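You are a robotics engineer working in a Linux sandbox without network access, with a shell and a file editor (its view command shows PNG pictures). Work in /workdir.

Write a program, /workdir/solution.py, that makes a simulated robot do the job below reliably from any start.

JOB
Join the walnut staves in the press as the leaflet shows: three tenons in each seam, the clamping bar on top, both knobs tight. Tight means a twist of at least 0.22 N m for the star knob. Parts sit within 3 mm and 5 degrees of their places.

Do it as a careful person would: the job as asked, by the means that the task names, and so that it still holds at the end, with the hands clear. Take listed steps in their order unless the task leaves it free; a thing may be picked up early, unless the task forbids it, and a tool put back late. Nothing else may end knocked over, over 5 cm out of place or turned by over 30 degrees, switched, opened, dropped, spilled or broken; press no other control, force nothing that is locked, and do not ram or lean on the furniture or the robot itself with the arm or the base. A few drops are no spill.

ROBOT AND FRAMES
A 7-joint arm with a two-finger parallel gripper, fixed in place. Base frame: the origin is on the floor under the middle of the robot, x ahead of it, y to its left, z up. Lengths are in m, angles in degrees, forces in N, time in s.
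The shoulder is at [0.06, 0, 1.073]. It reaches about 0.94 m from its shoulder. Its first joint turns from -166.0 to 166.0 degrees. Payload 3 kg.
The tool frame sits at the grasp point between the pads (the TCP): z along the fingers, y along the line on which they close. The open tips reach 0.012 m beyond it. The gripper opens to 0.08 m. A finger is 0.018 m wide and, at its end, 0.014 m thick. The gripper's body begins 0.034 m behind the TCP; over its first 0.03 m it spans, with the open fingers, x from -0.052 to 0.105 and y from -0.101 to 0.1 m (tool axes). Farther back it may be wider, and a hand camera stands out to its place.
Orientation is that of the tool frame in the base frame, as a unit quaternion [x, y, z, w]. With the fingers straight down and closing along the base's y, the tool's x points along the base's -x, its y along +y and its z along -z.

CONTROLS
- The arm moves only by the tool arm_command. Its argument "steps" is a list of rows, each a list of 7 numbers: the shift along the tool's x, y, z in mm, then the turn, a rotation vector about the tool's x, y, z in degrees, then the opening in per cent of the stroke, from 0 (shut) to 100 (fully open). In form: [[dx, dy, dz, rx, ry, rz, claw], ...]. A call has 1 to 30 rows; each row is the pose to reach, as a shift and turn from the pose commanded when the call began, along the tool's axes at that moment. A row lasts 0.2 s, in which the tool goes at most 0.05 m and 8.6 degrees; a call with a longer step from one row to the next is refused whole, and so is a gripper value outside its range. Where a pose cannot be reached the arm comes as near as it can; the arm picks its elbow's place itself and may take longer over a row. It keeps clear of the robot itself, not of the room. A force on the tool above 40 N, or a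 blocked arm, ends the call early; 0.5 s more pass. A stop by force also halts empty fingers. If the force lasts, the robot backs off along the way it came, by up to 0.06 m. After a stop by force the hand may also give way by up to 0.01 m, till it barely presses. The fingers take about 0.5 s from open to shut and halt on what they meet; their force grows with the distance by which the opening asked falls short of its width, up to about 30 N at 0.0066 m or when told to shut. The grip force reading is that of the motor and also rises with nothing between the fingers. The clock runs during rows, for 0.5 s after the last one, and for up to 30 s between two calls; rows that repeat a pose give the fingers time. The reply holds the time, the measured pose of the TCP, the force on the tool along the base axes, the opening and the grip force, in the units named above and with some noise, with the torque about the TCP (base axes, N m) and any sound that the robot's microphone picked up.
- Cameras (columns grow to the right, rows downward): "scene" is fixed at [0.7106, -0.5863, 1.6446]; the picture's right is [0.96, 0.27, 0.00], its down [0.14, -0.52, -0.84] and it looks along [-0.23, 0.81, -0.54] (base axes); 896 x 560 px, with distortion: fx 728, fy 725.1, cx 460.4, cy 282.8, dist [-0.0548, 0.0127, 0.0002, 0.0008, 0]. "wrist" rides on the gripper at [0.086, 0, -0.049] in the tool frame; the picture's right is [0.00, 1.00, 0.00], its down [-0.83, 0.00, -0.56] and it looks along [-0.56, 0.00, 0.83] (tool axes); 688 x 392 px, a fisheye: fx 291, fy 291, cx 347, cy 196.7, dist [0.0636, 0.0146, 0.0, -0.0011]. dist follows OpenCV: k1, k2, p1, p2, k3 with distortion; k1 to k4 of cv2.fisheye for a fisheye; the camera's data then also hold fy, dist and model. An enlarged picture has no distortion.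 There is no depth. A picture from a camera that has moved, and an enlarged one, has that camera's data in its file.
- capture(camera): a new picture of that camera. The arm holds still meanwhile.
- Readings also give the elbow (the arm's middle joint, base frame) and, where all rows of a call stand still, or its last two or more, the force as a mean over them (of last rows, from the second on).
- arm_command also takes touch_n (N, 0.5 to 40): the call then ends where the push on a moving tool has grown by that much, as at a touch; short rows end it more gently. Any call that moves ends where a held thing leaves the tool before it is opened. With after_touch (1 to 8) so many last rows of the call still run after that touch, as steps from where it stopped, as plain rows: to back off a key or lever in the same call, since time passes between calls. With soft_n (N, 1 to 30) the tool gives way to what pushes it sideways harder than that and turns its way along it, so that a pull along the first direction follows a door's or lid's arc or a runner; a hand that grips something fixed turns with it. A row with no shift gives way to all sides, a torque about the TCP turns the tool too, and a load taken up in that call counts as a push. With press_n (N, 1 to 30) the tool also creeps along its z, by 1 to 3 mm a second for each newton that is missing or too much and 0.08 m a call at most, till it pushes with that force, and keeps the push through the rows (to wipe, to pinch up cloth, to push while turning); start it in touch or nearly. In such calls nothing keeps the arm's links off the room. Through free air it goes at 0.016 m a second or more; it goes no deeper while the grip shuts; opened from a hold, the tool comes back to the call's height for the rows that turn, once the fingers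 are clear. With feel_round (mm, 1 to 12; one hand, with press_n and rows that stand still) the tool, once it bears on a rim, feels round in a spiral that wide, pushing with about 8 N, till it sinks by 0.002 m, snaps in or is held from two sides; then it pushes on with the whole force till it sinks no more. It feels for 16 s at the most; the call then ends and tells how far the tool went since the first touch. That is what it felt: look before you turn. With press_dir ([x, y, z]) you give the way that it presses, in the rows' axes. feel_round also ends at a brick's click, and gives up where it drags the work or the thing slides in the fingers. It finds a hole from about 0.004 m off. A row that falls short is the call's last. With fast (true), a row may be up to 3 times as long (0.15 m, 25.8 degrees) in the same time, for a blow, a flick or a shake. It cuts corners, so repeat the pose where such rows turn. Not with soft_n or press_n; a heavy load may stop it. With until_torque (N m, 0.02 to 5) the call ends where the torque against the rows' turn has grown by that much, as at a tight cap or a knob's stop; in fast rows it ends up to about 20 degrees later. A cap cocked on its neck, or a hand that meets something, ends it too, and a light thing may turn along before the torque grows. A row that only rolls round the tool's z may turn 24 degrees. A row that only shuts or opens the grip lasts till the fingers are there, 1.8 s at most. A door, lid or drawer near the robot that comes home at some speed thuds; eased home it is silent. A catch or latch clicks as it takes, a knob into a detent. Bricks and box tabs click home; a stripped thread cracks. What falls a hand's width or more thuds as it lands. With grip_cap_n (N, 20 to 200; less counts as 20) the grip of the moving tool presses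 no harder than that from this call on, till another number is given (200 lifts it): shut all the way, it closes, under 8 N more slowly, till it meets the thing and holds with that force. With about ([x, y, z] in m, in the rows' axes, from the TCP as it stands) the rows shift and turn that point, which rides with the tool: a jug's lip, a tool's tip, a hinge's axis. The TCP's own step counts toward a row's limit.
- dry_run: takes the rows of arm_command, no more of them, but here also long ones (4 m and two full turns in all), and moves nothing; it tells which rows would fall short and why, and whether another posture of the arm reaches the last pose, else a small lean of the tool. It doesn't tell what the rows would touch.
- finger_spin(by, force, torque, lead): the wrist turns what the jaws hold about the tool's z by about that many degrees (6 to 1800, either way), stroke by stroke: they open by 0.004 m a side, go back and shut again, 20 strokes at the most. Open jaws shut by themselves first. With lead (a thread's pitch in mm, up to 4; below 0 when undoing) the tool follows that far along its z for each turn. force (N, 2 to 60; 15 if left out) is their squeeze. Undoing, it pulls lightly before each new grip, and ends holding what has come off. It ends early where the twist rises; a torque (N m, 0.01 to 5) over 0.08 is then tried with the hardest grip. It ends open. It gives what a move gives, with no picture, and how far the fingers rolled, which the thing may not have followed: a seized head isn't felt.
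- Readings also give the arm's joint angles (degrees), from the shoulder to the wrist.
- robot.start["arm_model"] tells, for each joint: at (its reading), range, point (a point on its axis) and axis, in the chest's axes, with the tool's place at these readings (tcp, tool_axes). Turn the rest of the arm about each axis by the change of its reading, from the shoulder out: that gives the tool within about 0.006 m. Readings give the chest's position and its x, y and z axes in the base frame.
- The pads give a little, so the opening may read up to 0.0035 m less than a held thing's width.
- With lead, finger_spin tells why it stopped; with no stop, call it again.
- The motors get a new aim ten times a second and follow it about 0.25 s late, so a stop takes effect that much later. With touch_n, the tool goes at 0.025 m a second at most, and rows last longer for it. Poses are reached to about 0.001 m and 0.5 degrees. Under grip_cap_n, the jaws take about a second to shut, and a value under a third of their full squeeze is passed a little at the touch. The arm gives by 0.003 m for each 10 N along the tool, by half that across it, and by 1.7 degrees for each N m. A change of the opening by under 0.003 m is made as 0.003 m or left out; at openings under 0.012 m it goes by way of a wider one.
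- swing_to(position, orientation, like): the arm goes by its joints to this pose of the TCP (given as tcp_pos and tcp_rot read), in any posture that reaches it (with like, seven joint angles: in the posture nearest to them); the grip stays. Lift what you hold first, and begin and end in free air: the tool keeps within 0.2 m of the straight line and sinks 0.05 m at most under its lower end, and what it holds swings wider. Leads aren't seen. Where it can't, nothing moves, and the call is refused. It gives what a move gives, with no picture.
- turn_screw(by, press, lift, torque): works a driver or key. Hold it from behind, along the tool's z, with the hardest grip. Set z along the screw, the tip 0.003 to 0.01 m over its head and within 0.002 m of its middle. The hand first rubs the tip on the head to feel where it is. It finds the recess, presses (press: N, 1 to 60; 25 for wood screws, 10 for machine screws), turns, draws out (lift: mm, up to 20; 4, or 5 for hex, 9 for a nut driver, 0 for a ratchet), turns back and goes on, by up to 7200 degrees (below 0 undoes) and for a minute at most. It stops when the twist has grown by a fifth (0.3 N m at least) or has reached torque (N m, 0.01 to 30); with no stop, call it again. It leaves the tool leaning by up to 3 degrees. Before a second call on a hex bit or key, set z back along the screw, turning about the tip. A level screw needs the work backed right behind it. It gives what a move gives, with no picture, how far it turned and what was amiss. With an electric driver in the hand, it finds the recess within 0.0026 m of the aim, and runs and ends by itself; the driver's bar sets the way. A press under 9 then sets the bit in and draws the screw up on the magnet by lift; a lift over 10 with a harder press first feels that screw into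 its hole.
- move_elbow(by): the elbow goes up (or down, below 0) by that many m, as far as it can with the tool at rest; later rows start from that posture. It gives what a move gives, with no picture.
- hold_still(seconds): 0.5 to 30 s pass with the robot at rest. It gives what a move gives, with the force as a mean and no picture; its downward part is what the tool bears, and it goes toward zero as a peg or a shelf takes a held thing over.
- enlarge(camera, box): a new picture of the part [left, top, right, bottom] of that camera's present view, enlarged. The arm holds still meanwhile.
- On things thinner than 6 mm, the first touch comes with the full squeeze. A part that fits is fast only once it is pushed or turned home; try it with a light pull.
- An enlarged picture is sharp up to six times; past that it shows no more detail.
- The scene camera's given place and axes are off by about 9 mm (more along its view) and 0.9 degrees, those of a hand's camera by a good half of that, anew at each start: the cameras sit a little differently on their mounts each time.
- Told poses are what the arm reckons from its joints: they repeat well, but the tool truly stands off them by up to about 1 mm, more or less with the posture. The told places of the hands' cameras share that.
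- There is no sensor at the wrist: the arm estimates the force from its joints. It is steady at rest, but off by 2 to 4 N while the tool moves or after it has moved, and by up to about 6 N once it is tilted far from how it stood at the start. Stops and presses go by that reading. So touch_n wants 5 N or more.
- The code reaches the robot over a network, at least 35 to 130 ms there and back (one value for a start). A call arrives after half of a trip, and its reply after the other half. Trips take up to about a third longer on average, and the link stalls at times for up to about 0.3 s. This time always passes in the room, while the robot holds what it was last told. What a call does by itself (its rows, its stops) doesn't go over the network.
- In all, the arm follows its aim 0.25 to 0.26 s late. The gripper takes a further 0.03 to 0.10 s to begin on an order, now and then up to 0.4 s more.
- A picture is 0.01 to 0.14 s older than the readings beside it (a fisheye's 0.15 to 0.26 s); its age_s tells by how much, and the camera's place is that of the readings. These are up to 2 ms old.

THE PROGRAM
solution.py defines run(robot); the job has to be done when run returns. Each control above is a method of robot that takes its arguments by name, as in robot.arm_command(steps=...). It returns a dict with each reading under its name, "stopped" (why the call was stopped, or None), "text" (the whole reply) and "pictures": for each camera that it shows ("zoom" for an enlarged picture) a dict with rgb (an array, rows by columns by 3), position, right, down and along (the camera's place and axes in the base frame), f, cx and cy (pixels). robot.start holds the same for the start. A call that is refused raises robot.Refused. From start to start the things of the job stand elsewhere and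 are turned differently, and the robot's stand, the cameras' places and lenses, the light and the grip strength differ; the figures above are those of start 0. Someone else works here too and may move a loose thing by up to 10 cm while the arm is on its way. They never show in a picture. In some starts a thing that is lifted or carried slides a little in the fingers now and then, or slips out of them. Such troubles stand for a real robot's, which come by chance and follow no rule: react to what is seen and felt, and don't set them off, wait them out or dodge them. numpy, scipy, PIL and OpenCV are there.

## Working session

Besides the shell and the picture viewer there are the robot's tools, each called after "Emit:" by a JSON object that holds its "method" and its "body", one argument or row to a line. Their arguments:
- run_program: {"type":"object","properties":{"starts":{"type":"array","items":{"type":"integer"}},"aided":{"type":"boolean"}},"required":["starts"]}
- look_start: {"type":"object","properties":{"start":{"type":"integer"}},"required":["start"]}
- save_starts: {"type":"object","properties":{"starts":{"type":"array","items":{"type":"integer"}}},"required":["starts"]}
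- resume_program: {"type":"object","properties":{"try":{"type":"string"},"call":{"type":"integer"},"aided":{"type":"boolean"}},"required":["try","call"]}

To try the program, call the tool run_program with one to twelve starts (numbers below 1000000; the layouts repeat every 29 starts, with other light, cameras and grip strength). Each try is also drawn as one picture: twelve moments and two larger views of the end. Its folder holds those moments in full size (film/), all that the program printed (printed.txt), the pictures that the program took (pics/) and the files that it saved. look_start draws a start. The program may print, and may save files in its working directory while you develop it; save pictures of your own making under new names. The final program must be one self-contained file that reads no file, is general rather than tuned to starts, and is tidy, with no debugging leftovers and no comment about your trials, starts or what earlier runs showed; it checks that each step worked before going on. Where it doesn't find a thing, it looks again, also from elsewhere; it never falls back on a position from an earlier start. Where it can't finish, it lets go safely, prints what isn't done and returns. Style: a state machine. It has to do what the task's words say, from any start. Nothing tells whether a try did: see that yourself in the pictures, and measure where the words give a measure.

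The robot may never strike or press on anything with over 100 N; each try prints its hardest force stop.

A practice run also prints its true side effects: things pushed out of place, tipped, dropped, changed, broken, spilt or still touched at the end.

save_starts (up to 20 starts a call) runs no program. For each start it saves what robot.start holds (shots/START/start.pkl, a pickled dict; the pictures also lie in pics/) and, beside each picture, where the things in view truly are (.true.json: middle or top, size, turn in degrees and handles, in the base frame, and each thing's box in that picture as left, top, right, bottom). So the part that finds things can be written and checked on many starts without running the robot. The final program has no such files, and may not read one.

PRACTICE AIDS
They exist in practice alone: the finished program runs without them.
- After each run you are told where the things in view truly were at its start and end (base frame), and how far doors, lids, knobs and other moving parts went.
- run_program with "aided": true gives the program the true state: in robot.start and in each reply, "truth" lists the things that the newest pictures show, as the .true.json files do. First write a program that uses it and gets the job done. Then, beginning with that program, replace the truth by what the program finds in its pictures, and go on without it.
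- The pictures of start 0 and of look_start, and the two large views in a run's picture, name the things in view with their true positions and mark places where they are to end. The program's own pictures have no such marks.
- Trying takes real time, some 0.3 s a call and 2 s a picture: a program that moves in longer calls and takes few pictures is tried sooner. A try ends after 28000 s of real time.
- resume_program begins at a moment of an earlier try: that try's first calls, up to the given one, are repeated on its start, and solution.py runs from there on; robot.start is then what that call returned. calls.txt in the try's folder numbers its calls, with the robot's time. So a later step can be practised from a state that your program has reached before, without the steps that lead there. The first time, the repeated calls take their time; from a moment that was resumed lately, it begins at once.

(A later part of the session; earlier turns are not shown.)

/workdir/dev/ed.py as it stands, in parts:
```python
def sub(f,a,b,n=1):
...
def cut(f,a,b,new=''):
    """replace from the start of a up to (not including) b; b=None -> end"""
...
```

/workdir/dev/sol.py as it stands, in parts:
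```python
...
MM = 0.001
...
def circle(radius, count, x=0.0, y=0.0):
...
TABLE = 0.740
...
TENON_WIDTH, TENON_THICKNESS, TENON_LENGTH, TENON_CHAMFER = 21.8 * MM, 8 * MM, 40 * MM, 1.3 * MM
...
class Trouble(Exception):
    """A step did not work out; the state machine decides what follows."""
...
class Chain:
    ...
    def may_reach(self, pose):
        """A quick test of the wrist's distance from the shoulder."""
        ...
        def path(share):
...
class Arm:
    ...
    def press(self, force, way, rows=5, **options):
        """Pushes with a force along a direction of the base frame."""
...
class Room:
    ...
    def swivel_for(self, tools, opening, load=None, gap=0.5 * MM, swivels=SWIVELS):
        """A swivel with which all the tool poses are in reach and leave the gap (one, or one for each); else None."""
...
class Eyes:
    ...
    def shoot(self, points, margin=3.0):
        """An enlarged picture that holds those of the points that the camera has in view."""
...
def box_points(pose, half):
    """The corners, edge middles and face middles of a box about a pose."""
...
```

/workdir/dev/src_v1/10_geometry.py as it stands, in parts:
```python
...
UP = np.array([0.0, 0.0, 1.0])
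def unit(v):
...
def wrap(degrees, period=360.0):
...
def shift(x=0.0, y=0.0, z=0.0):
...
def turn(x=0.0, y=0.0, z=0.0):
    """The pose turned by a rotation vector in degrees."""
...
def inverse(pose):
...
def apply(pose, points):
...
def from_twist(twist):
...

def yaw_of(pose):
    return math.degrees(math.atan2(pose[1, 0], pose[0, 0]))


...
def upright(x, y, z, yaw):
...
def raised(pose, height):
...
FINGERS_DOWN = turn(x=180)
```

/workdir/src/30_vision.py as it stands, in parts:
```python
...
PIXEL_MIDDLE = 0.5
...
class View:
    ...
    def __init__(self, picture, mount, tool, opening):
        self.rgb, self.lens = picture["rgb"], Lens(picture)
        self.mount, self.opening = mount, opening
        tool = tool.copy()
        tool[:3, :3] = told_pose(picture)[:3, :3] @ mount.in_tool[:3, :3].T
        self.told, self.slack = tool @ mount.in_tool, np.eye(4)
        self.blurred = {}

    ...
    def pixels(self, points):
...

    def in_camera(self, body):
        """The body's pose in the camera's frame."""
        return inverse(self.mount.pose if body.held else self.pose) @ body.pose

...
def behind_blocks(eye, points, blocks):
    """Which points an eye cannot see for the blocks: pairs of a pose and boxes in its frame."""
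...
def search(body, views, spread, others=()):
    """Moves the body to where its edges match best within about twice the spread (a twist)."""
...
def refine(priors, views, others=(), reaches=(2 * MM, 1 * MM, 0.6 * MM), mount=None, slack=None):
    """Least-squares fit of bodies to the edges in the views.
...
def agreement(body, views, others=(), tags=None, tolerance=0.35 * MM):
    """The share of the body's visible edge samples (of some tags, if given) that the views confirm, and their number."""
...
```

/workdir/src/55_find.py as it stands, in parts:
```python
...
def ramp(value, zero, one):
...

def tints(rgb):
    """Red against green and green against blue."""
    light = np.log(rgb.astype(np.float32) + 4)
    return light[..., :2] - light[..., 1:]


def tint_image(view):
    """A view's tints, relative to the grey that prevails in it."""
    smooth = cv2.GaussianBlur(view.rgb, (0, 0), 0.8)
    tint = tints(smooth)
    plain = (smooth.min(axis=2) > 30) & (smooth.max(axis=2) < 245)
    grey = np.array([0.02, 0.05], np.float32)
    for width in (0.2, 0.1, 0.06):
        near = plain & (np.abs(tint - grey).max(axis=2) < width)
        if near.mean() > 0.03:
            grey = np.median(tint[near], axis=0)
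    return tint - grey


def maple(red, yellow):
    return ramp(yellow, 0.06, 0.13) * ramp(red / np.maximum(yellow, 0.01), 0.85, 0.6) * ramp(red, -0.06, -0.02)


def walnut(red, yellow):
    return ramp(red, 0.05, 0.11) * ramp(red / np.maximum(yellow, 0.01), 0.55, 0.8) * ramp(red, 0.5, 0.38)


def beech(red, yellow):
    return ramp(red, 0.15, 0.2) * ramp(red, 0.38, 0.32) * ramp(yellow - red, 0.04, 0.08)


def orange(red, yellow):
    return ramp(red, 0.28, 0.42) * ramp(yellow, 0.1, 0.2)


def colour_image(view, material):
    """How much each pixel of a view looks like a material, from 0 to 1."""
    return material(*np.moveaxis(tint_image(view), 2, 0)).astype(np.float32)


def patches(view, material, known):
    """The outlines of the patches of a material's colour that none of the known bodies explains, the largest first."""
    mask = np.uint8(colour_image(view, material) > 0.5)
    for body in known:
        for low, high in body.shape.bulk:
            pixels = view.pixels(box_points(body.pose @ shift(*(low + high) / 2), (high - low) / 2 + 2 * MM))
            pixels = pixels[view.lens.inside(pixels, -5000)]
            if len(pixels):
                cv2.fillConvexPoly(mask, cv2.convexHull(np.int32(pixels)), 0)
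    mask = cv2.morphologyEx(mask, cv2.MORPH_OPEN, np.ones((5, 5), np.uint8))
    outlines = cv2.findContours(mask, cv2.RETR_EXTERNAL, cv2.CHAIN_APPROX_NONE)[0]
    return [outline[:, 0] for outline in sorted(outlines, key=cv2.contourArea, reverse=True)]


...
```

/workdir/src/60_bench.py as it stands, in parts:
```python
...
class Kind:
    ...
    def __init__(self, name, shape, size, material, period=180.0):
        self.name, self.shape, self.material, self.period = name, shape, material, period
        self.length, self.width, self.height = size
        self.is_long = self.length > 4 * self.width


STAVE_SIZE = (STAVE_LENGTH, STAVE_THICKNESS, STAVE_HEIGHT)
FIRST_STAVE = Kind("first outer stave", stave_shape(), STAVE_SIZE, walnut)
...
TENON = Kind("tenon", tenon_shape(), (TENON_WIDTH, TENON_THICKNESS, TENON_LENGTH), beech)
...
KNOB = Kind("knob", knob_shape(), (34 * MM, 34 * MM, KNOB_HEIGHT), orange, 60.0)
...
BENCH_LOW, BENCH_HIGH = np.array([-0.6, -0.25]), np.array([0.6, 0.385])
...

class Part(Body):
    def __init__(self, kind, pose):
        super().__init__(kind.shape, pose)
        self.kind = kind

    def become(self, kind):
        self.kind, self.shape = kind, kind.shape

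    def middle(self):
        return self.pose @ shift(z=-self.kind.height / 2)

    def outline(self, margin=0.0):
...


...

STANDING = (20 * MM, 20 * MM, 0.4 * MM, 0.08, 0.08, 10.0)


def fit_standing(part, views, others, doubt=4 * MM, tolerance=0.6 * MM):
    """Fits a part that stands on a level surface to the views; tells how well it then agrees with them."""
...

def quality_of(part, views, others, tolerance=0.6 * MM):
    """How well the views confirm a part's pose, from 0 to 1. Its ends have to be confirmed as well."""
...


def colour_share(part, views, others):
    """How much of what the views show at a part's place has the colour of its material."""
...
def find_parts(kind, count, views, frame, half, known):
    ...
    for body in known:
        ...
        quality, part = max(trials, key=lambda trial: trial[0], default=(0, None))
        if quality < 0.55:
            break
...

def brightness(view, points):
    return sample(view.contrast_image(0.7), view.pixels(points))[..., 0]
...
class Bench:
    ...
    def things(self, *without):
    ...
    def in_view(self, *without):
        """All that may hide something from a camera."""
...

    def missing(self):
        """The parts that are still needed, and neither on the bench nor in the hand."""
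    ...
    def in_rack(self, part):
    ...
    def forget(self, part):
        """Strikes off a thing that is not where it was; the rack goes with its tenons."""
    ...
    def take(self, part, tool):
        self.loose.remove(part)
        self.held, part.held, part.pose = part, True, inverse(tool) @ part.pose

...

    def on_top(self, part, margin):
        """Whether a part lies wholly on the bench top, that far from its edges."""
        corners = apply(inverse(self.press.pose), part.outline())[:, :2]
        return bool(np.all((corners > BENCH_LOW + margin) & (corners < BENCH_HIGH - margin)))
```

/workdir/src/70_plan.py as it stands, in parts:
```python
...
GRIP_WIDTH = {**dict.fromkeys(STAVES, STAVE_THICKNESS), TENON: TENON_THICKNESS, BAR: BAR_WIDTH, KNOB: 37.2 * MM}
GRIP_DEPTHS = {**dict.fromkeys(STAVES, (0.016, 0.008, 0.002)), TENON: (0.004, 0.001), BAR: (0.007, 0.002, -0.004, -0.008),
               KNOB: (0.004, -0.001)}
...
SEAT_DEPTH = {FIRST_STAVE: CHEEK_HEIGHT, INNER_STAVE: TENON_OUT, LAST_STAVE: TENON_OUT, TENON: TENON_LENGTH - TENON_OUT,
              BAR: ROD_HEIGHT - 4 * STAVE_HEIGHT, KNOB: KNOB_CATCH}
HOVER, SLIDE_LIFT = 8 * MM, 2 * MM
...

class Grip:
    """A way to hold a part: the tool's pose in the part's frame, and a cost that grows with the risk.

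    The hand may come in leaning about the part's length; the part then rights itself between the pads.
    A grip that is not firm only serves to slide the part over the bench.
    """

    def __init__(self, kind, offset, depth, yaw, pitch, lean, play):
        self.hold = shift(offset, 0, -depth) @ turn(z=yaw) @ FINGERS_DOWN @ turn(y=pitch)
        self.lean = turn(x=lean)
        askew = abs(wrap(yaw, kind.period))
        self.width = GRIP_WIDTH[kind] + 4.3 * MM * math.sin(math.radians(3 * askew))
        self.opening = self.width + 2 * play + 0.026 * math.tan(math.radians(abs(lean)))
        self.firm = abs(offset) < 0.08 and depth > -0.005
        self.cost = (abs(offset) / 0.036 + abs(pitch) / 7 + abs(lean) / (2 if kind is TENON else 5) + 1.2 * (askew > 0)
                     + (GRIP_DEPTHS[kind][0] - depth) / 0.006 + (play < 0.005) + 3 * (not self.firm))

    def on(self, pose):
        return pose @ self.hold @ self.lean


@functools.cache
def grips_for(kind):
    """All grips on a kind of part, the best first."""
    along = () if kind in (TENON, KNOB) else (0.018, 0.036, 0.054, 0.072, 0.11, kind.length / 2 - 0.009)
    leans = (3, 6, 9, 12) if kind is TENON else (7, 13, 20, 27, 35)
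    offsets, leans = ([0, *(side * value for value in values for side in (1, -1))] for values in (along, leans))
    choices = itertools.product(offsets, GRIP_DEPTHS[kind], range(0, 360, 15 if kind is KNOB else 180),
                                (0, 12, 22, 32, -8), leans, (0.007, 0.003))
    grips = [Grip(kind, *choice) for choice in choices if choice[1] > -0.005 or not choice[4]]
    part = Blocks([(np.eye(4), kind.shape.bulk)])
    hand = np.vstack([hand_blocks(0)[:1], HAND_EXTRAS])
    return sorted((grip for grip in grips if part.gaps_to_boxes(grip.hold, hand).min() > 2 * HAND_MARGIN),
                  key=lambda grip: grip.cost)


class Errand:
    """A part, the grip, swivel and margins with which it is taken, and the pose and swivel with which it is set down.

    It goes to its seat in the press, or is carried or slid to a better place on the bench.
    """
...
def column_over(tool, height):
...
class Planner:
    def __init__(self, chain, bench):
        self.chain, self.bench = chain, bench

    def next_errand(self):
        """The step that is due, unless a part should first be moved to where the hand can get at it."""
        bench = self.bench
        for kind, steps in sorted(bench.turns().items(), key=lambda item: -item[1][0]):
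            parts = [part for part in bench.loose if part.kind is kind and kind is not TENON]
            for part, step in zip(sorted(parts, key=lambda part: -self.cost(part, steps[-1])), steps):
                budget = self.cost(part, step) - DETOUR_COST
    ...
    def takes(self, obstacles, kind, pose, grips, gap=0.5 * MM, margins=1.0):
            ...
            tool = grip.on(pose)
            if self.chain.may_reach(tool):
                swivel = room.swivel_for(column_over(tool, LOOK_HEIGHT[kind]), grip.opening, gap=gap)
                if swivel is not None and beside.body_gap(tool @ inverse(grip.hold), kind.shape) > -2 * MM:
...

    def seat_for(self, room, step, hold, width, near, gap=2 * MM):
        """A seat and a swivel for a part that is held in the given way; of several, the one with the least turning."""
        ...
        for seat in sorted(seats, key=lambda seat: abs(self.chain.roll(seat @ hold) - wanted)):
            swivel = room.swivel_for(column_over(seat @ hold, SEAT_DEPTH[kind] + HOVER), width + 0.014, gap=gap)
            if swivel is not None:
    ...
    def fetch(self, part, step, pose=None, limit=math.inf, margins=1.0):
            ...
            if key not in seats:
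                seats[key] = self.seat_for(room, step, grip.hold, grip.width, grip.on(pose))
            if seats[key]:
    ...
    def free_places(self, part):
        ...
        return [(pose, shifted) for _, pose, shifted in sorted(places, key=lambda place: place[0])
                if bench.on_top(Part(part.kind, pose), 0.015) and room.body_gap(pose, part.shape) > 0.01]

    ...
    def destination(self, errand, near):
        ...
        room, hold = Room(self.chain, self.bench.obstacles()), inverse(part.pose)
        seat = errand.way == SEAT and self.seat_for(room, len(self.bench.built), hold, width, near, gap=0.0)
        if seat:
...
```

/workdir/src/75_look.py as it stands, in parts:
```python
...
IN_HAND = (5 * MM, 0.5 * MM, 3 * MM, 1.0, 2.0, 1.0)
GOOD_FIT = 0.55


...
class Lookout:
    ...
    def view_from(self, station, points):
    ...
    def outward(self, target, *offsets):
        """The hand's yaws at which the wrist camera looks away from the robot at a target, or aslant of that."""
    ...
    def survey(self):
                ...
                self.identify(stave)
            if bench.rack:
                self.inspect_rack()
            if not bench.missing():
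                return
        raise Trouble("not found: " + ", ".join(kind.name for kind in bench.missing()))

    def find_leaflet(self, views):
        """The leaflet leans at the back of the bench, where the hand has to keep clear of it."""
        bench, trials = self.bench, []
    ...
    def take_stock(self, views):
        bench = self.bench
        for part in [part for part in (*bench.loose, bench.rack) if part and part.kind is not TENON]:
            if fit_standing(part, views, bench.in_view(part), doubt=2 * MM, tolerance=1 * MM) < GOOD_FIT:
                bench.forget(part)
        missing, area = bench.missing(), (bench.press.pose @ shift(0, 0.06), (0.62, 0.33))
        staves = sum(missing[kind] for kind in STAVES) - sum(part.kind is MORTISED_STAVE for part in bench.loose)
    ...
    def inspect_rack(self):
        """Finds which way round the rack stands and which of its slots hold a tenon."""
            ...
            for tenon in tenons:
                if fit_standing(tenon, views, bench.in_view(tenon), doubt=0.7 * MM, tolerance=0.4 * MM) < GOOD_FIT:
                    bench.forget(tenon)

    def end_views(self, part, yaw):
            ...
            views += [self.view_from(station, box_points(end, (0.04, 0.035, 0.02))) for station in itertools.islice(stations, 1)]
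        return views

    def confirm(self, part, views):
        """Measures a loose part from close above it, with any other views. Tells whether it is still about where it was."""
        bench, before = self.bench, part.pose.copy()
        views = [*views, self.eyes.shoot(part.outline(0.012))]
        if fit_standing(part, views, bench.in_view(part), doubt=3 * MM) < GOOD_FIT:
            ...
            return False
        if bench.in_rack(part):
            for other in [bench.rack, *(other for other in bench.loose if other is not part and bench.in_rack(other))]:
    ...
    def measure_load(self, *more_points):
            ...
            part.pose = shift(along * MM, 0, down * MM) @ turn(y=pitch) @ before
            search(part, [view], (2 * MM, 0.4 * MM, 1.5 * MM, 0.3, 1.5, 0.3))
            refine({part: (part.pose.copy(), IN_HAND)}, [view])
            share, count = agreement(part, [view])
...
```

View /workdir/view/a.jpg

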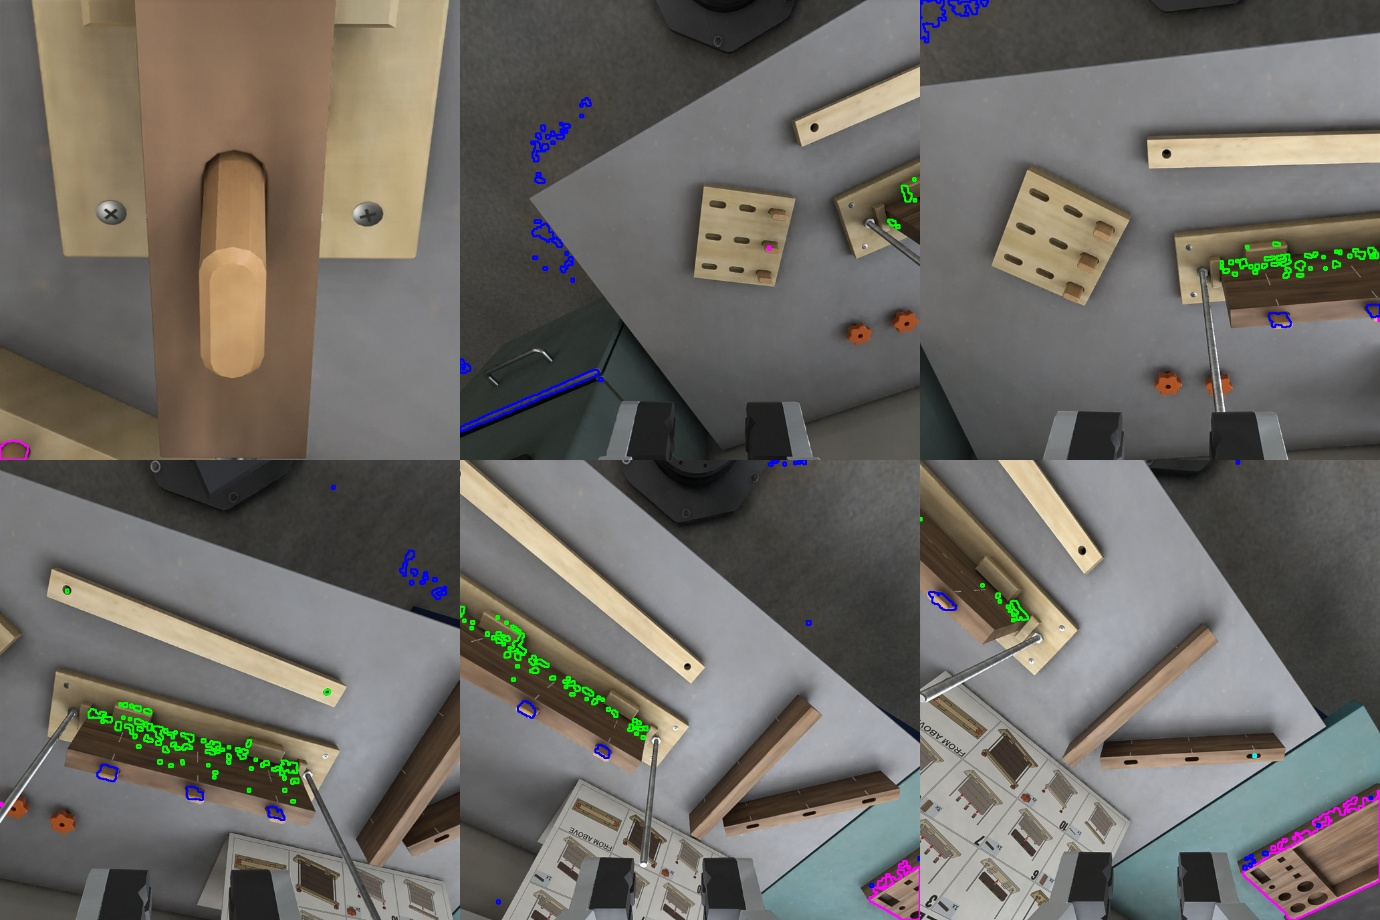

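```bash
cd /workdir; PYTHONPATH=dev python3 - <<'E'
from ed import *
# ---------------- colours with brightness
cut('src/55_find.py','def tints(rgb):','def patches(','''def tint_image(view):
    """Red against green and green against blue, relative to the grey that prevails in a view, and the brightness."""
    smooth = cv2.GaussianBlur(view.rgb, (0, 0), 0.8)
    light = np.log(smooth.astype(np.float32) + 4)
    tint = light[..., :2] - light[..., 1:]
    plain = (smooth.min(axis=2) > 30) & (smooth.max(axis=2) < 245)
    grey = np.array([0.02, 0.05], np.float32)
    for width in (0.2, 0.1, 0.06):
        near = plain & (np.abs(tint - grey).max(axis=2) < width)
        if near.mean() > 0.03:
            grey = np.median(tint[near], axis=0)
    return *np.moveaxis(tint - grey, 2, 0), light[..., 1] - np.percentile(light[::4, ::4, 1], 65)


def maple(red, yellow, _):
    return ramp(yellow, 0.06, 0.13) * ramp(red / np.maximum(yellow, 0.01), 0.85, 0.6) * ramp(red, -0.06, -0.02)


def walnut(red, yellow, _):
    return ramp(red, 0.05, 0.11) * ramp(red / np.maximum(yellow, 0.01), 0.55, 0.8) * ramp(red, 0.5, 0.38)


def beech(red, yellow, light):
    return ramp(red, 0.15, 0.2) * ramp(red, 0.38, 0.32) * ramp(yellow - red, 0.04, 0.08) * ramp(light, -0.95, -0.65)


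def orange(red, yellow, _):
    return ramp(red, 0.28, 0.42) * ramp(yellow, 0.1, 0.2)


def colour_image(view, material):
    """How much each pixel of a view looks like a material, from 0 to 1."""
    if material not in view.images:
        view.images[material] = material(*tint_image(view)).astype(np.float32)
    return view.images[material]


''')
sub('src/30_vision.py','self.blurred','self.images',0)
sub('src/30_vision.py','''    def in_camera(self, body):''','''    def scale(self, point):
        """Pixels to the metre at a point."""
        return self.lens.focal[0] / apply(inverse(self.pose), point)[2]

    def surface_at(self, pixel, bodies):
        """Where a pixel's line of sight meets one of the bodies or the bench."""
        ray = self.pose[:3, :3] @ np.r_[(pixel + PIXEL_MIDDLE - self.lens.centre) / self.lens.focal, 1]
        points = self.pose[:3, 3] + np.arange(0.1, 1.2, 0.003)[:, None] * ray
        blocks = [(body.pose, body.shape.solids) for body in bodies]
        return points[np.argmax(behind_blocks(self.pose[:3, 3], points, blocks) | (points[:, 2] < TABLE))]

    def in_camera(self, body):''')
sub('src/10_geometry.py','''def yaw_of(pose):''','''def in_own_axes(spread, pose):
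    """The spread of a twist, given along some axes, along those of a pose in their frame."""
    return np.sqrt(np.reshape(spread, (2, 3)) ** 2 @ pose[:3, :3] ** 2).ravel()


def yaw_of(pose):''')
# ---------------- parts that have fallen
sub('src/60_bench.py','''class Part(Body):
    def __init__(self, kind, pose):
        super().__init__(kind.shape, pose)
        self.kind = kind
''','''class Part(Body):
    """A part of some kind. One that has fallen may lie in any way, and keeps the views in which it was found."""

    def __init__(self, kind, pose, sightings=()):
        super().__init__(kind.shape, pose)
        self.kind, self.sightings = kind, sightings
''')
sub('src/60_bench.py','''        self.is_long = self.length > 4 * self.width
''','''        self.is_long = self.length > 4 * self.width
        self.centre = shift(z=shape.point[:, 2].min() / 2)
        self.turned_over = self.centre @ turn(y=180) @ inverse(self.centre)
''')
sub('src/60_bench.py','''def quality_of(''','''def fit_freely(part, views, others):
    """Fits a part that may lie in any way to the views."""
    turning = math.degrees(1 * MM / part.shape.radius)
    search(part, views, (1 * MM,) * 3 + (turning,) * 3, others)
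    refine({part: (part.pose.copy(), (3 * MM,) * 3 + (5.0,) * 3)}, views, others)


def quality_of(''')
sub('src/60_bench.py','''def brightness(view, points):''','''def silhouette(kind, view, spot, known):
    """The outline pixels of what has a kind of part's colour near a spot."""
    reach = (kind.shape.radius + 0.015) * view.scale(spot)
    near = [outline for outline in patches(view, kind.material, known)
            if np.linalg.norm(outline.mean(axis=0) - view.pixels(spot)) < reach]
    return [pixel for outline in near if cv2.contourArea(outline) > 0.2 * cv2.contourArea(near[0]) for pixel in outline]


def find_fallen(kind, spot, views, known, others):
    """A part of a kind that lies in any way near a spot, or None. It is fitted to its silhouettes, then to its edges."""
    ways, points = circle(1.0, 16).T, apply(inverse(kind.centre), kind.shape.point[::2])
    outlines = [silhouette(kind, view, spot, known) for view in views]
    if not all(outlines):
        return None
    extents = [(np.array(outline) @ ways).max(axis=0) for outline in outlines]
    scales = [view.scale(spot) * MM for view in views]

    def misfit(twist, start):
        placed = apply(start @ from_twist(twist), points)
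        return np.concatenate([((view.pixels(placed) @ ways).max(axis=0) - extent) / scale
                               for view, extent, scale in zip(views, extents, scales)])

    fits = []
    for yaw, tilt in itertools.product(range(0, 180, 30), ((0, 0), (90, 0), (45, 0), (-45, 0), (0, 45), (0, -45))):
        start = upright(*spot, yaw) @ turn(*tilt)
        fit = least_squares(misfit, np.zeros(6), x_scale=[MM] * 3 + [3] * 3, loss="soft_l1", max_nfev=20, args=[start])
        pose = start @ from_twist(fit.x) @ inverse(kind.centre)
        fits.append((fit.cost, Part(kind, pose if pose[2, 2] > 0 else pose @ kind.turned_over, views)))
    parts = []
    for _, part in sorted(fits, key=lambda fit: fit[0]):
        if len(parts) < 6 and all(np.abs(np.sum(part.pose * other.pose, axis=0)[:3]).min() < 0.99 for other in parts):
            parts.append(part)
    for part in parts:
        fit_freely(part, views, others)
    part = max(parts, key=lambda part: quality_of(part, views, others, 0.3 * MM))
    return part if quality_of(part, views, others) > GOOD_FIT and colour_share(part, views, others) > 0.5 else None


def brightness(view, points):''')
sub('src/60_bench.py','''STANDING = (20 * MM, 20 * MM, 0.4 * MM, 0.08, 0.08, 10.0)
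''','''STANDING = (20 * MM, 20 * MM, 0.4 * MM, 0.08, 0.08, 10.0)
GOOD_FIT = 0.55
''')
sub('src/60_bench.py','if quality < 0.55:','if quality < GOOD_FIT:')
sub('src/75_look.py','GOOD_FIT = 0.55\n','')
sub('src/60_bench.py','''    def missing(self):''','''    def lookalikes(self, kind):
        """The known things that have a kind of part's colour, or pictures of it."""
        alike = [thing for thing in self.things(self.press, self.leaflet) if thing.kind.material is kind.material]
        return alike + [self.leaflet or self.back] + ([self.press] if kind.material is maple else [])

    def missing(self):''')
sub('src/60_bench.py','''        self.held, part.held, part.pose = part, True, inverse(tool) @ part.pose''','''        self.held, part.held, part.pose, part.sightings = part, True, inverse(tool) @ part.pose, ()''')
sub('src/60_bench.py','''    def on_top(self, part, margin):
        """Whether a part lies wholly on the bench top, that far from its edges."""
        corners = apply(inverse(self.press.pose), part.outline())[:, :2]
        return bool(np.all((corners > BENCH_LOW + margin) & (corners < BENCH_HIGH - margin)))''','''    def on_top(self, points, margin=0.0):
        """Whether all the points lie over the bench top, that far from its edges."""
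        points = apply(inverse(self.press.pose), points)[..., :2]
        return bool(np.all((points > BENCH_LOW + margin) & (points < BENCH_HIGH - margin)))''')
sub('src/70_plan.py','bench.on_top(Part(part.kind, pose), 0.015)','bench.on_top(Part(part.kind, pose).outline(), 0.015)')
sub('src/75_look.py','''            if bench.rack:
                self.inspect_rack()
            if not bench.missing():
                return
        raise Trouble("not found: " + ", ".join(kind.name for kind in bench.missing()))
''','''            if bench.rack:
                self.inspect_rack()
            for kind in bench.missing():
                if sum(count for other, count in bench.missing().items() if other.material is kind.material) < 3:
                    self.look_for_fallen(kind, views)
            if not bench.missing():
                return
''')
sub('src/75_look.py','''        for part in [part for part in (*bench.loose, bench.rack) if part and part.kind is not TENON]:
            if fit_standing(part, views, bench.in_view(part), doubt=2 * MM, tolerance=1 * MM) < GOOD_FIT:
                bench.forget(part)
''','''        for part in [part for part in (*bench.loose, bench.rack) if part and part.kind is not TENON and not part.sightings]:
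            others = bench.in_view(part)
            in_sight = agreement(part, views, others)[1] > 0.2 * len(part.shape.point)
            if in_sight and fit_standing(part, views, others, doubt=2 * MM, tolerance=1 * MM) < GOOD_FIT:
                bench.forget(part)
''')
sub('src/75_look.py','''                if fit_standing(tenon, views, bench.in_view(tenon), doubt=0.7 * MM, tolerance=0.4 * MM) < GOOD_FIT:
                    bench.forget(tenon)
''','''                others = bench.in_view(tenon)
                if (colour_share(tenon, views, others) < 0.6
                        or fit_standing(tenon, views, others, doubt=0.7 * MM, tolerance=0.4 * MM) < GOOD_FIT):
                    bench.forget(tenon)

    def look_for_fallen(self, kind, views):
        """Takes a close look, from two sides, at the largest patches of a part's colour that nothing known explains."""
        bench, spots = self.bench, []
        for view in views:
            for outline in patches(view, kind.material, bench.lookalikes(kind))[:4]:
                spot = view.surface_at(outline.mean(axis=0), bench.things()) + 5 * MM * UP
                area = cv2.contourArea(outline) / view.scale(spot) ** 2
                if bench.on_top(spot) and area > 0.4 * kind.length * kind.width:
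                    spots.append((area, spot))
        spots = [spot for _, spot in sorted(spots, key=lambda pair: -pair[0])]
        for _ in range(3):
            if not spots:
                return
            spot, reach = spots[0], kind.shape.radius + 0.015
            spots = [other for other in spots if np.linalg.norm(other - spot) > reach]
            close = [self.view_from(station, box_points(shift(*spot), reach)) for station in self.two_sides(spot, reach)]
            part = len(close) == 2 and find_fallen(kind, spot, close, bench.lookalikes(kind), bench.in_view())
            if part:
                bench.loose.append(part)
                return

    def two_sides(self, spot, reach):
        """Two stations from which the camera sees all within reach of a spot, as unhidden as may be and well apart."""
        blocks = [(thing.pose, thing.shape.solids) for thing in self.bench.things()]
        about = box_points(shift(*spot), (reach / 3, reach / 3, 0.004))
        yaws = self.outward(spot, 0, 40, -40, 80, -80, 120, -120, 180)
        stations = list(self.stations(spot, reach + np.array([0.16, 0.28]), yaws, (30, 15)))
        eyes = [(tool @ self.eyes.mount.pose)[:3, 3] for tool in stations]
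        cost = [behind_blocks(eye, about, blocks).mean() + np.linalg.norm(eye - spot) for eye in eyes]

        def pair_cost(pair):
            apart = np.linalg.norm(unit(eyes[pair[0]] - spot) - unit(eyes[pair[1]] - spot))
            return cost[pair[0]] + cost[pair[1]] - min(apart, 0.65)

        return [stations[k] for k in min(itertools.combinations(range(len(stations)), 2), key=pair_cost, default=())]
''')
cut('src/75_look.py','''        views = [*views, self.eyes.shoot(part.outline(0.012))]''','''        if bench.in_rack(part):''','''        views, others = [*views, self.eyes.shoot(part.outline(0.012))], bench.in_view(part)
        if part.sightings:
            fit_freely(part, [*part.sightings, *views], others)
        else:
            fit_standing(part, views, others, doubt=3 * MM)
        if quality_of(part, views, others) < GOOD_FIT:
            part.pose = before
            return False
''')
sub('src/75_look.py','''            search(part, [view], (2 * MM, 0.4 * MM, 1.5 * MM, 0.3, 1.5, 0.3))
            refine({part: (part.pose.copy(), IN_HAND)}, [view])''','''            search(part, [view], in_own_axes((2 * MM, 0.4 * MM, 1.5 * MM, 0.3, 1.5, 0.3), part.pose))
            refine({part: (part.pose.copy(), in_own_axes(IN_HAND, part.pose))}, [view])''')
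sub('src/75_look.py','''                return view
        part.pose = before
        raise Trouble(f"the {part.kind.name} cannot be made out in the hand")
''','''                return view
        part.pose = before
        return view
''')
# ---------------- grips
cut('src/70_plan.py','class Grip:','@functools.cache','''class Grip:
    """A way to hold a part: the tool's pose in the part's frame, and a cost that grows with the risk.

    The hand may come in leaning about the part's length; the part then rights itself between the pads.
    A grip that is not firm only serves to slide the part over the bench.
    """

    flip, lean = np.eye(4), np.eye(4)
    firm, feel, short = True, 0.0, 0.0

    def on(self, pose):
        return pose @ self.flip @ self.hold @ self.lean

    def suits(self, pose):
        """Whether the fingers can come down on both sides of a part at a pose."""
        tool = pose @ self.flip @ self.hold
        return abs(tool[2, 1]) < 0.3 and tool[2, 2] < -0.7

    def holds(self, width):
        return self.widths[0] < width < self.widths[1]


class FaceGrip(Grip):
    """A grip from above, with the pads flat on a part's faces."""

    def __init__(self, kind, offset, depth, yaw, pitch, lean, play):
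        self.hold = shift(offset, 0, -depth) @ turn(z=yaw) @ FINGERS_DOWN @ turn(y=pitch)
        self.lean = turn(x=lean)
        askew = abs(wrap(yaw, kind.period))
        self.width = GRIP_WIDTH[kind] + 4.3 * MM * math.sin(math.radians(3 * askew))
        self.widths = GRIP_WIDTH[kind] + np.array([-3.5, 6 if kind is KNOB else 2]) * MM
        self.opening = self.width + 2 * play + 0.026 * math.tan(math.radians(abs(lean)))
        self.firm = abs(offset) < 0.08 and depth > -0.005
        self.cost = (abs(offset) / 0.036 + abs(pitch) / 7 + abs(lean) / (2 if kind is TENON else 5) + 1.2 * (askew > 0)
                     + (GRIP_DEPTHS[kind][0] - depth) / 0.006 + (play < 0.005) + 3 * (not self.firm))


class EdgeGrip(Grip):
    """A grip on the edges of a tenon that lies flat, near one end, with the corners of the slanted fingertips.

    The tips feel for the surface before they shut. The tenon is let go a little short of its seat, and drops into it.
    """

    feel, short = 4 * MM, 6 * MM
    width, widths = TENON_WIDTH, TENON_WIDTH + np.array([-3.5, 2]) * MM

    def __init__(self, other_end, face, pitch, play):
        lying = turn(z=face) @ turn(x=-90) @ turn(z=90)
        tool = turn(z=180 * (pitch < 0)) @ FINGERS_DOWN @ turn(y=pitch)
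        corner = apply(tool, (-math.copysign(9 * MM, pitch), 0, 12 * MM))
        self.hold = lying @ shift(*((4 * MM, 0, -1.5 * MM) - corner)) @ tool
        self.flip = TENON.turned_over if other_end else np.eye(4)
        self.opening = self.width + 2 * play
        self.cost = 3 + abs(pitch - 28) / 20 + (play < 0.005)


''')
sub('src/70_plan.py','''    grips = [Grip(kind, *choice) for choice in choices if choice[1] > -0.005 or not choice[4]]
''','''    grips = [FaceGrip(kind, *choice) for choice in choices if choice[1] > -0.005 or not choice[4]]
    if kind is TENON:
        choices = itertools.product((False, True), (0, 180), (34, 28, 20, 12, -12, -20), (0.006, 0.003))
        grips += [EdgeGrip(*choice) for choice in choices]
''')
sub('src/70_plan.py','''            if self.chain.may_reach(tool):
                swivel''','''            if grip.suits(pose) and self.chain.may_reach(tool) and not self.has_failed(tool):
                swivel''')
sub('src/70_plan.py','''        self.chain, self.bench = chain, bench

    def next_errand''','''        self.chain, self.bench = chain, bench
        self.failed = []

    def has_failed(self, tool):
        """Whether two grips have already failed at about this pose of the tool."""
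        return sum(np.abs(tool - other)[:3, 3].max() < 2 * MM and np.abs(tool - other).max() < 0.04 for other in self.failed) > 1

    def next_errand''')
sub('src/70_plan.py','''    def seat_for(self, room, step, hold, width, near, gap=2 * MM):''','''    def seat_for(self, room, step, grip, hold, near, gap=2 * MM):''')
sub('src/70_plan.py','''            swivel = room.swivel_for(column_over(seat @ hold, SEAT_DEPTH[kind] + HOVER), width + 0.014, gap=gap)''','''            column = column_over(raised(seat @ hold, grip.short), SEAT_DEPTH[kind] + HOVER)
            swivel = room.swivel_for(column, grip.width + 0.014, gap=gap)''')
sub('src/70_plan.py','self.seat_for(room, step, grip.hold, grip.width, grip.on(pose))','self.seat_for(room, step, grip, grip.hold, grip.on(pose))')
sub('src/70_plan.py','self.seat_for(room, len(self.bench.built), hold, width, near, gap=0.0)','self.seat_for(room, len(self.bench.built), errand.grip, hold, near, gap=0.0)')
E
./build.sh; python3 dev/t_col.py 019_start62 019_start66 019_start69 019_start73;  python3 dev/t_patch.py 019_start73 292_choose 271 292 | grep beech; cat dev/t_plan.py; python3 -c "
import sys; sys.path.insert(0,'dev')
from dbg import *
for g in (EdgeGrip(False,0,32,0.006),EdgeGrip(False,0,-20,0.006)): print(g.hold, apply(inverse(g.hold),[(0,0,0),(0,0,-0.04)])*1000)"
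```

```text
019_start62 51 [0.99 1.   0.95 1.   1.   0.92 0.95 0.95 0.91]
019_start62 207 [0.   0.   0.   1.   0.99 0.93 0.95 0.96 0.91]
019_start62 323 [0.   0.   0.   0.01 0.   0.   0.96 0.98 0.93]
019_start66 51 [0.94 0.96 0.99 0.94 0.96 0.98 0.94 0.98 0.97]
019_start66 283 [0.   0.01 0.02 0.   0.   0.   0.93 0.98 0.93]
019_start69 52 [0.93 0.94 0.97 0.9  0.94 0.96 0.92 0.94 0.92]
019_start69 282 [0.01 0.02 0.12 0.01 0.03 0.16 0.93 0.97 0.93]
019_start69 425 [0.02 0.03 0.13 0.01 0.03 0.11 0.   0.04 0.14]
019_start73 62 [0.94 0.99 1.   0.94 0.99 1.   0.94 0.98 0.99]
019_start73 292 [0.02 0.05 0.08 0.02 0.04 0.1  0.94 0.98 0.98]
271 beech []
275 beech [16]
279 beech [67, 63, 46, 16]
283 beech [117, 67, 64, 35, 20, 16]
286 beech [91, 69, 16, 16]
289 beech []
292 beech []
from dbg import *
import time
from types import SimpleNamespace as NS
L=pickle.load(open('dev/layouts.pkl','rb'))
def world(s,rng=None):
    P,T=L[s]; st=pickle.load(open(f'shots/{s}/start.pkl','rb')); ch=Chain(st)
    b=Bench(Body(press_shape(),P.copy()),ch.shoulder)
    b.leaflet=Body(leaflet_shape(),P@shift(0.06 if s==9 else -0.36,-0.009)@LEAFLET_LINE)
    ten=[t for t in T if 'tenon' in t['name']]; c=np.mean([t['centre'] for t in ten],0)
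    b.rack=Part(RACK,upright(*c[:2],TABLE+RACK_HEIGHT,ten[0]['yaw'])); b.loose=[Part(TENON,b.rack.pose@k) for k in RACK_SLOTS]
    outer=[FIRST_STAVE,LAST_STAVE]
    for t in T:
        n=t['name']
        if 'tenon' in n: continue
        k=outer.pop(0) if 'outer' in n else INNER_STAVE if 'inner' in n else BAR if 'bar' in n else KNOB
        b.loose.append(Part(k,upright(*t['centre'][:2],TABLE+k.height,t['yaw'])))
    return ch,b
def describe(e,b):
    g=e.grip; tw=twist_of(inverse(turn(z=yaw_of(g.hold))@FINGERS_DOWN)@g.hold)
    d=f"{e.part.kind.name[:5]}"
    x=[f'o{g.hold[0,3]*1000:.0f}'*bool(g.hold[0,3]),f'p{tw[4]:.0f}'*bool(abs(tw[4])>1),f'l{twist_of(g.lean)[3]:.0f}'*bool(abs(twist_of(g.lean)[3])>1),f'd{-g.hold[2,3]*1000:.0f}'*bool(abs(-g.hold[2,3]-GRIP_DEPTHS[e.part.kind][0])>1e-6)]
    d+=''.join(x)+'k'*bool(abs(g.width-GRIP_WIDTH[e.part.kind])>1e-4)+f's{e.swivel:.0f}'*bool(e.swivel)+f'S{e.goal_swivel:.0f}'*bool(e.goal_swivel)
    if e.way!=SEAT:
        a,c=b.local(e.part.pose),b.local(e.goal); d='['+d+' '+e.way+f" {a[0,3]:.2f},{a[1,3]:.2f}>{c[0,3]:.2f},{c[1,3]:.2f},{yaw_of(c):.0f}]"
    return d
def simulate(ch,b,routes=True,hook=None):
    pl=Planner(ch,b); out=[]; tool=b.press.pose@shift(0,0,0.35)@FINGERS_DOWN; t0=time.time(); rows=0; sw=0
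    for n in range(30):
        if len(b.built)==len(STEPS): break
        if hook: hook(b,n)
        e=pl.next_errand()
        if not e: out.append('STUCK at '+STEPS[len(b.built)][0].name); break
        d=describe(e,b); part=e.part; k=part.kind
        try:
            if routes: r=pl.route(NS(pose=tool,swivel=sw,opening=e.grip.opening,width=0),raised(e.grip.on(part.pose),LOOK_HEIGHT[k]),e.swivel); rows+=sum(map(len,r[:3]))
            b.loose.remove(part); tool=raised(e.grip.on(part.pose),0.035); part.pose=inverse(e.grip.hold)
            goal=raised(e.goal@e.grip.hold,SEAT_DEPTH[k]+HOVER if e.way==SEAT else 0.03)
            if routes and e.way!=SLIDE:
                b.held=part; r=pl.route(NS(pose=tool,swivel=e.swivel,opening=0,width=e.grip.width),goal,e.goal_swivel); rows+=sum(map(len,r[:3])); z=r[1][0][2,3]; y=min(b.local(p)[1,3] for p in r[1])
                if z-max(goal[2,3],0.9)>0.02: d+=f'^{z:.2f}'
        except Trouble as t:
            d+=' NOROUTE'+('-go' if part in b.loose else '-carry')+str(mm(twist_of(b.local(tool)))[:3].round())+f'{yaw_of(b.local(tool)):.0f}'+str(mm(twist_of(b.local(e.goal@e.grip.hold)))[:3].round())+f'{yaw_of(b.local(e.goal@e.grip.hold)):.0f}'
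            part in b.loose and b.loose.remove(part); goal=raised(e.goal@e.grip.hold,0.05)
        b.held=None; sw=e.goal_swivel; part.pose=e.goal; (b.built if e.way==SEAT else b.loose).append(part); tool=raised(e.goal@e.grip.hold,LOOK_HEIGHT[k])
        if d!='tenon': out.append(d)
    return ' '.join(out)+f' ({time.time()-t0:.0f}s, {rows} rows)'
if __name__=='__main__':
    for s in (map(int,sys.argv[1:]) if sys.argv[1:] else range(29)):
        print(s,simulate(*world(s)),flush=True)
[[ 0.     1.     0.    -0.   ]
 [ 0.53   0.    -0.848  0.013]
 [-0.848  0.    -0.53  -0.005]
 [ 0.     0.     0.     1.   ]] [[-11.597   0.      8.608]
 [ 22.325  -0.     29.805]]
[[-0.    -1.     0.     0.   ]
 [-0.342  0.    -0.94   0.013]
 [ 0.94  -0.    -0.342 -0.008]
 [ 0.     0.     0.     1.   ]] [[ 12.246  -0.      9.222]
 [-25.342   0.     22.903]]
```

```bash
cd /workdir; for r in 64 66 68 69 73; do echo == $r; dev/lg 019_start$r 0 9999 "twist|tighten|prove" | grep -v "stop:" | sed 's/^\[[0-9 s]*\] *//; s/twist //; s/ w 0.0/w/' | tr '\n' ';' | cut -c1-900; echo; done; W=260 dev/lg 019_start64 415 450 | tail -42 | cut -c1-230
```

```text
== 64
tighten;prove;-2 -0.07w519;-2 -0.13w519;2 -0.05w519;2 0.03w519;2.0 0.71w369;2.0 1.13w372;2.0 0.86w378;-2 0.13w516;-2 0.01w516;2 0.03w516;2 0.0w516;2.0 0.59w372;2.0 0.82w372;2.0 0.37w378;

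== 66
tighten;prove;-2 -0.11w519;-2 -0.12w519;2 0.07w519;2 0.03w519;2.0 0.72w369;2.0 0.58w372;2.0 0.49w378;-2 0.11w516;-2 -0.11w516;2 0.01w516;2 -0.14w516;2.0 0.46w369;2.0 0.08w375;2.0 0.5w378;

== 68
tighten;prove;-2 -0.04w521;-2 0.02w521;2 0.02w521;2 0.05w521;2.0 0.16w372;2.0 0.6w372;2.0 0.88w372;-2 0.02w524;-2 0.05w524;2 0.04w524;2 0.04w524;2.0 0.39w367;2.0 0.57w372;2.0 0.3w378;2.0 0.36w381;2.0 0.53w384;2.0 0.52w386;

== 69
tighten;prove;-2 0.33w525;-2 0.37w525;2 0.33w525;2 0.39w525;2.0 0.45w369;2.0 0.42w369;2.0 0.52w369;2.0 0.63w369;2.0 0.45w369;2.0 0.51w369;2.0 0.55w369;2.0 0.59w372;2.0 0.52w377;2.0 0.82w38;2.0 0.64w382;2.0 0.62w382;2.0 0.62w385;2.0 0.72w387;tighten;prove;-2 0.27w52;-2 0.25w52;2 0.24w52;2 0.21w52;2.0 0.8w369;2.0 0.58w372;2.0 0.78w377;-2 0.27w515;-2 0.34w515;2 0.46w515;2 0.41w515;2.0 0.74w369;2.0 0.75w372;2.0 0.74w374;2.0 0.58w38;2.0 0.82w382;2.0 0.92w385;

== 73
tighten;prove;-2 0.08w515;-2 -0.02w515;2 0.02w515;2 -0.03w515;2.0 0.68w364;2.0 0.72w371;2.0 0.75w374;-2 0.04w526;-2 0.02w526;2 0.04w526;2 -0.06w526;2.0 0.47w367;2.0 0.76w367;2.0 0.67w367;

[416 870s] load [0.3 0.27 -0.04 -0.16 -0.19 -0.05] [0.98 163] w 0.0372
[416 870s] carry
[418 876s] aim
[420 878s] load [0.3 0.28 -0.06 -0.18 -0.15 -0.03] [0.97 163] w 0.0372
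[422 880s] load [0.35 0.29 -0.03 -0.29 -0.2 0.06] [0.98 163] w 0.0372
[422 880s] seat
[424 884s] stop: stopped in row 9: the force on the tool changed by as much as was asked; the commanded pose now lies on the row's line, as far along as the tool got heard: None F [0.7, 2.5, 2.2] w 0.0372 at [174.4 -0.1 272.2]
[424 884s] touch [0.1 -0.2 -3.5 -0.1 0.1 0.1] F [0.7, 2.5, 2.2] w 0.0372
[424 884s] run_down
[426 887s] stop: stopped in row 3: the force on the tool changed by as much as was asked; the commanded pose now lies on the row's line, as far along as the tool got heard: None F [1.0, -0.5, 0.8] w 0.0372 at [174.4 -0.3 271.8]
[426 887s] touch [0 0 6 -0.1 -0.1 0.6] F [1.0, -0.5, 0.8] w 0.0372
[431 997s] check_knob
[432 997s] built [174 -0.5 271 0 0 -36.2] True 0.97
[432 997s] choose
[432 997s] tighten
[435 1002s] built [174.7 -0.1 270.6 0 0 23.8] True 0.99
[436 1007s] touch [-0.3 -0.2 -0.1 0 -0.4 0.2] F [-0.2, 0.6, 2.3] w 0.0525
[437 1056s] stop: the twist at the wrist rose to the torque asked for heard: None F [-0.1, 0.0, 0.1] w 0.0564 at [174.4 -0.1 264.8]
[444 1066s] built [-173.2 -0.3 270.5 0 0 53.9] True 0.99
[445 1070s] touch [0 -0.3 0.1 0 -0.3 -0.1] F [-0.1, 2.3, 2.5] w 0.0525
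[446 1110s] stop: the twist at the wrist rose to the torque asked for heard: None F [-1.8, 1.2, 3.4] w 0.057 at [-173.2 -0.4 264.7]
[448 1113s] prove
```

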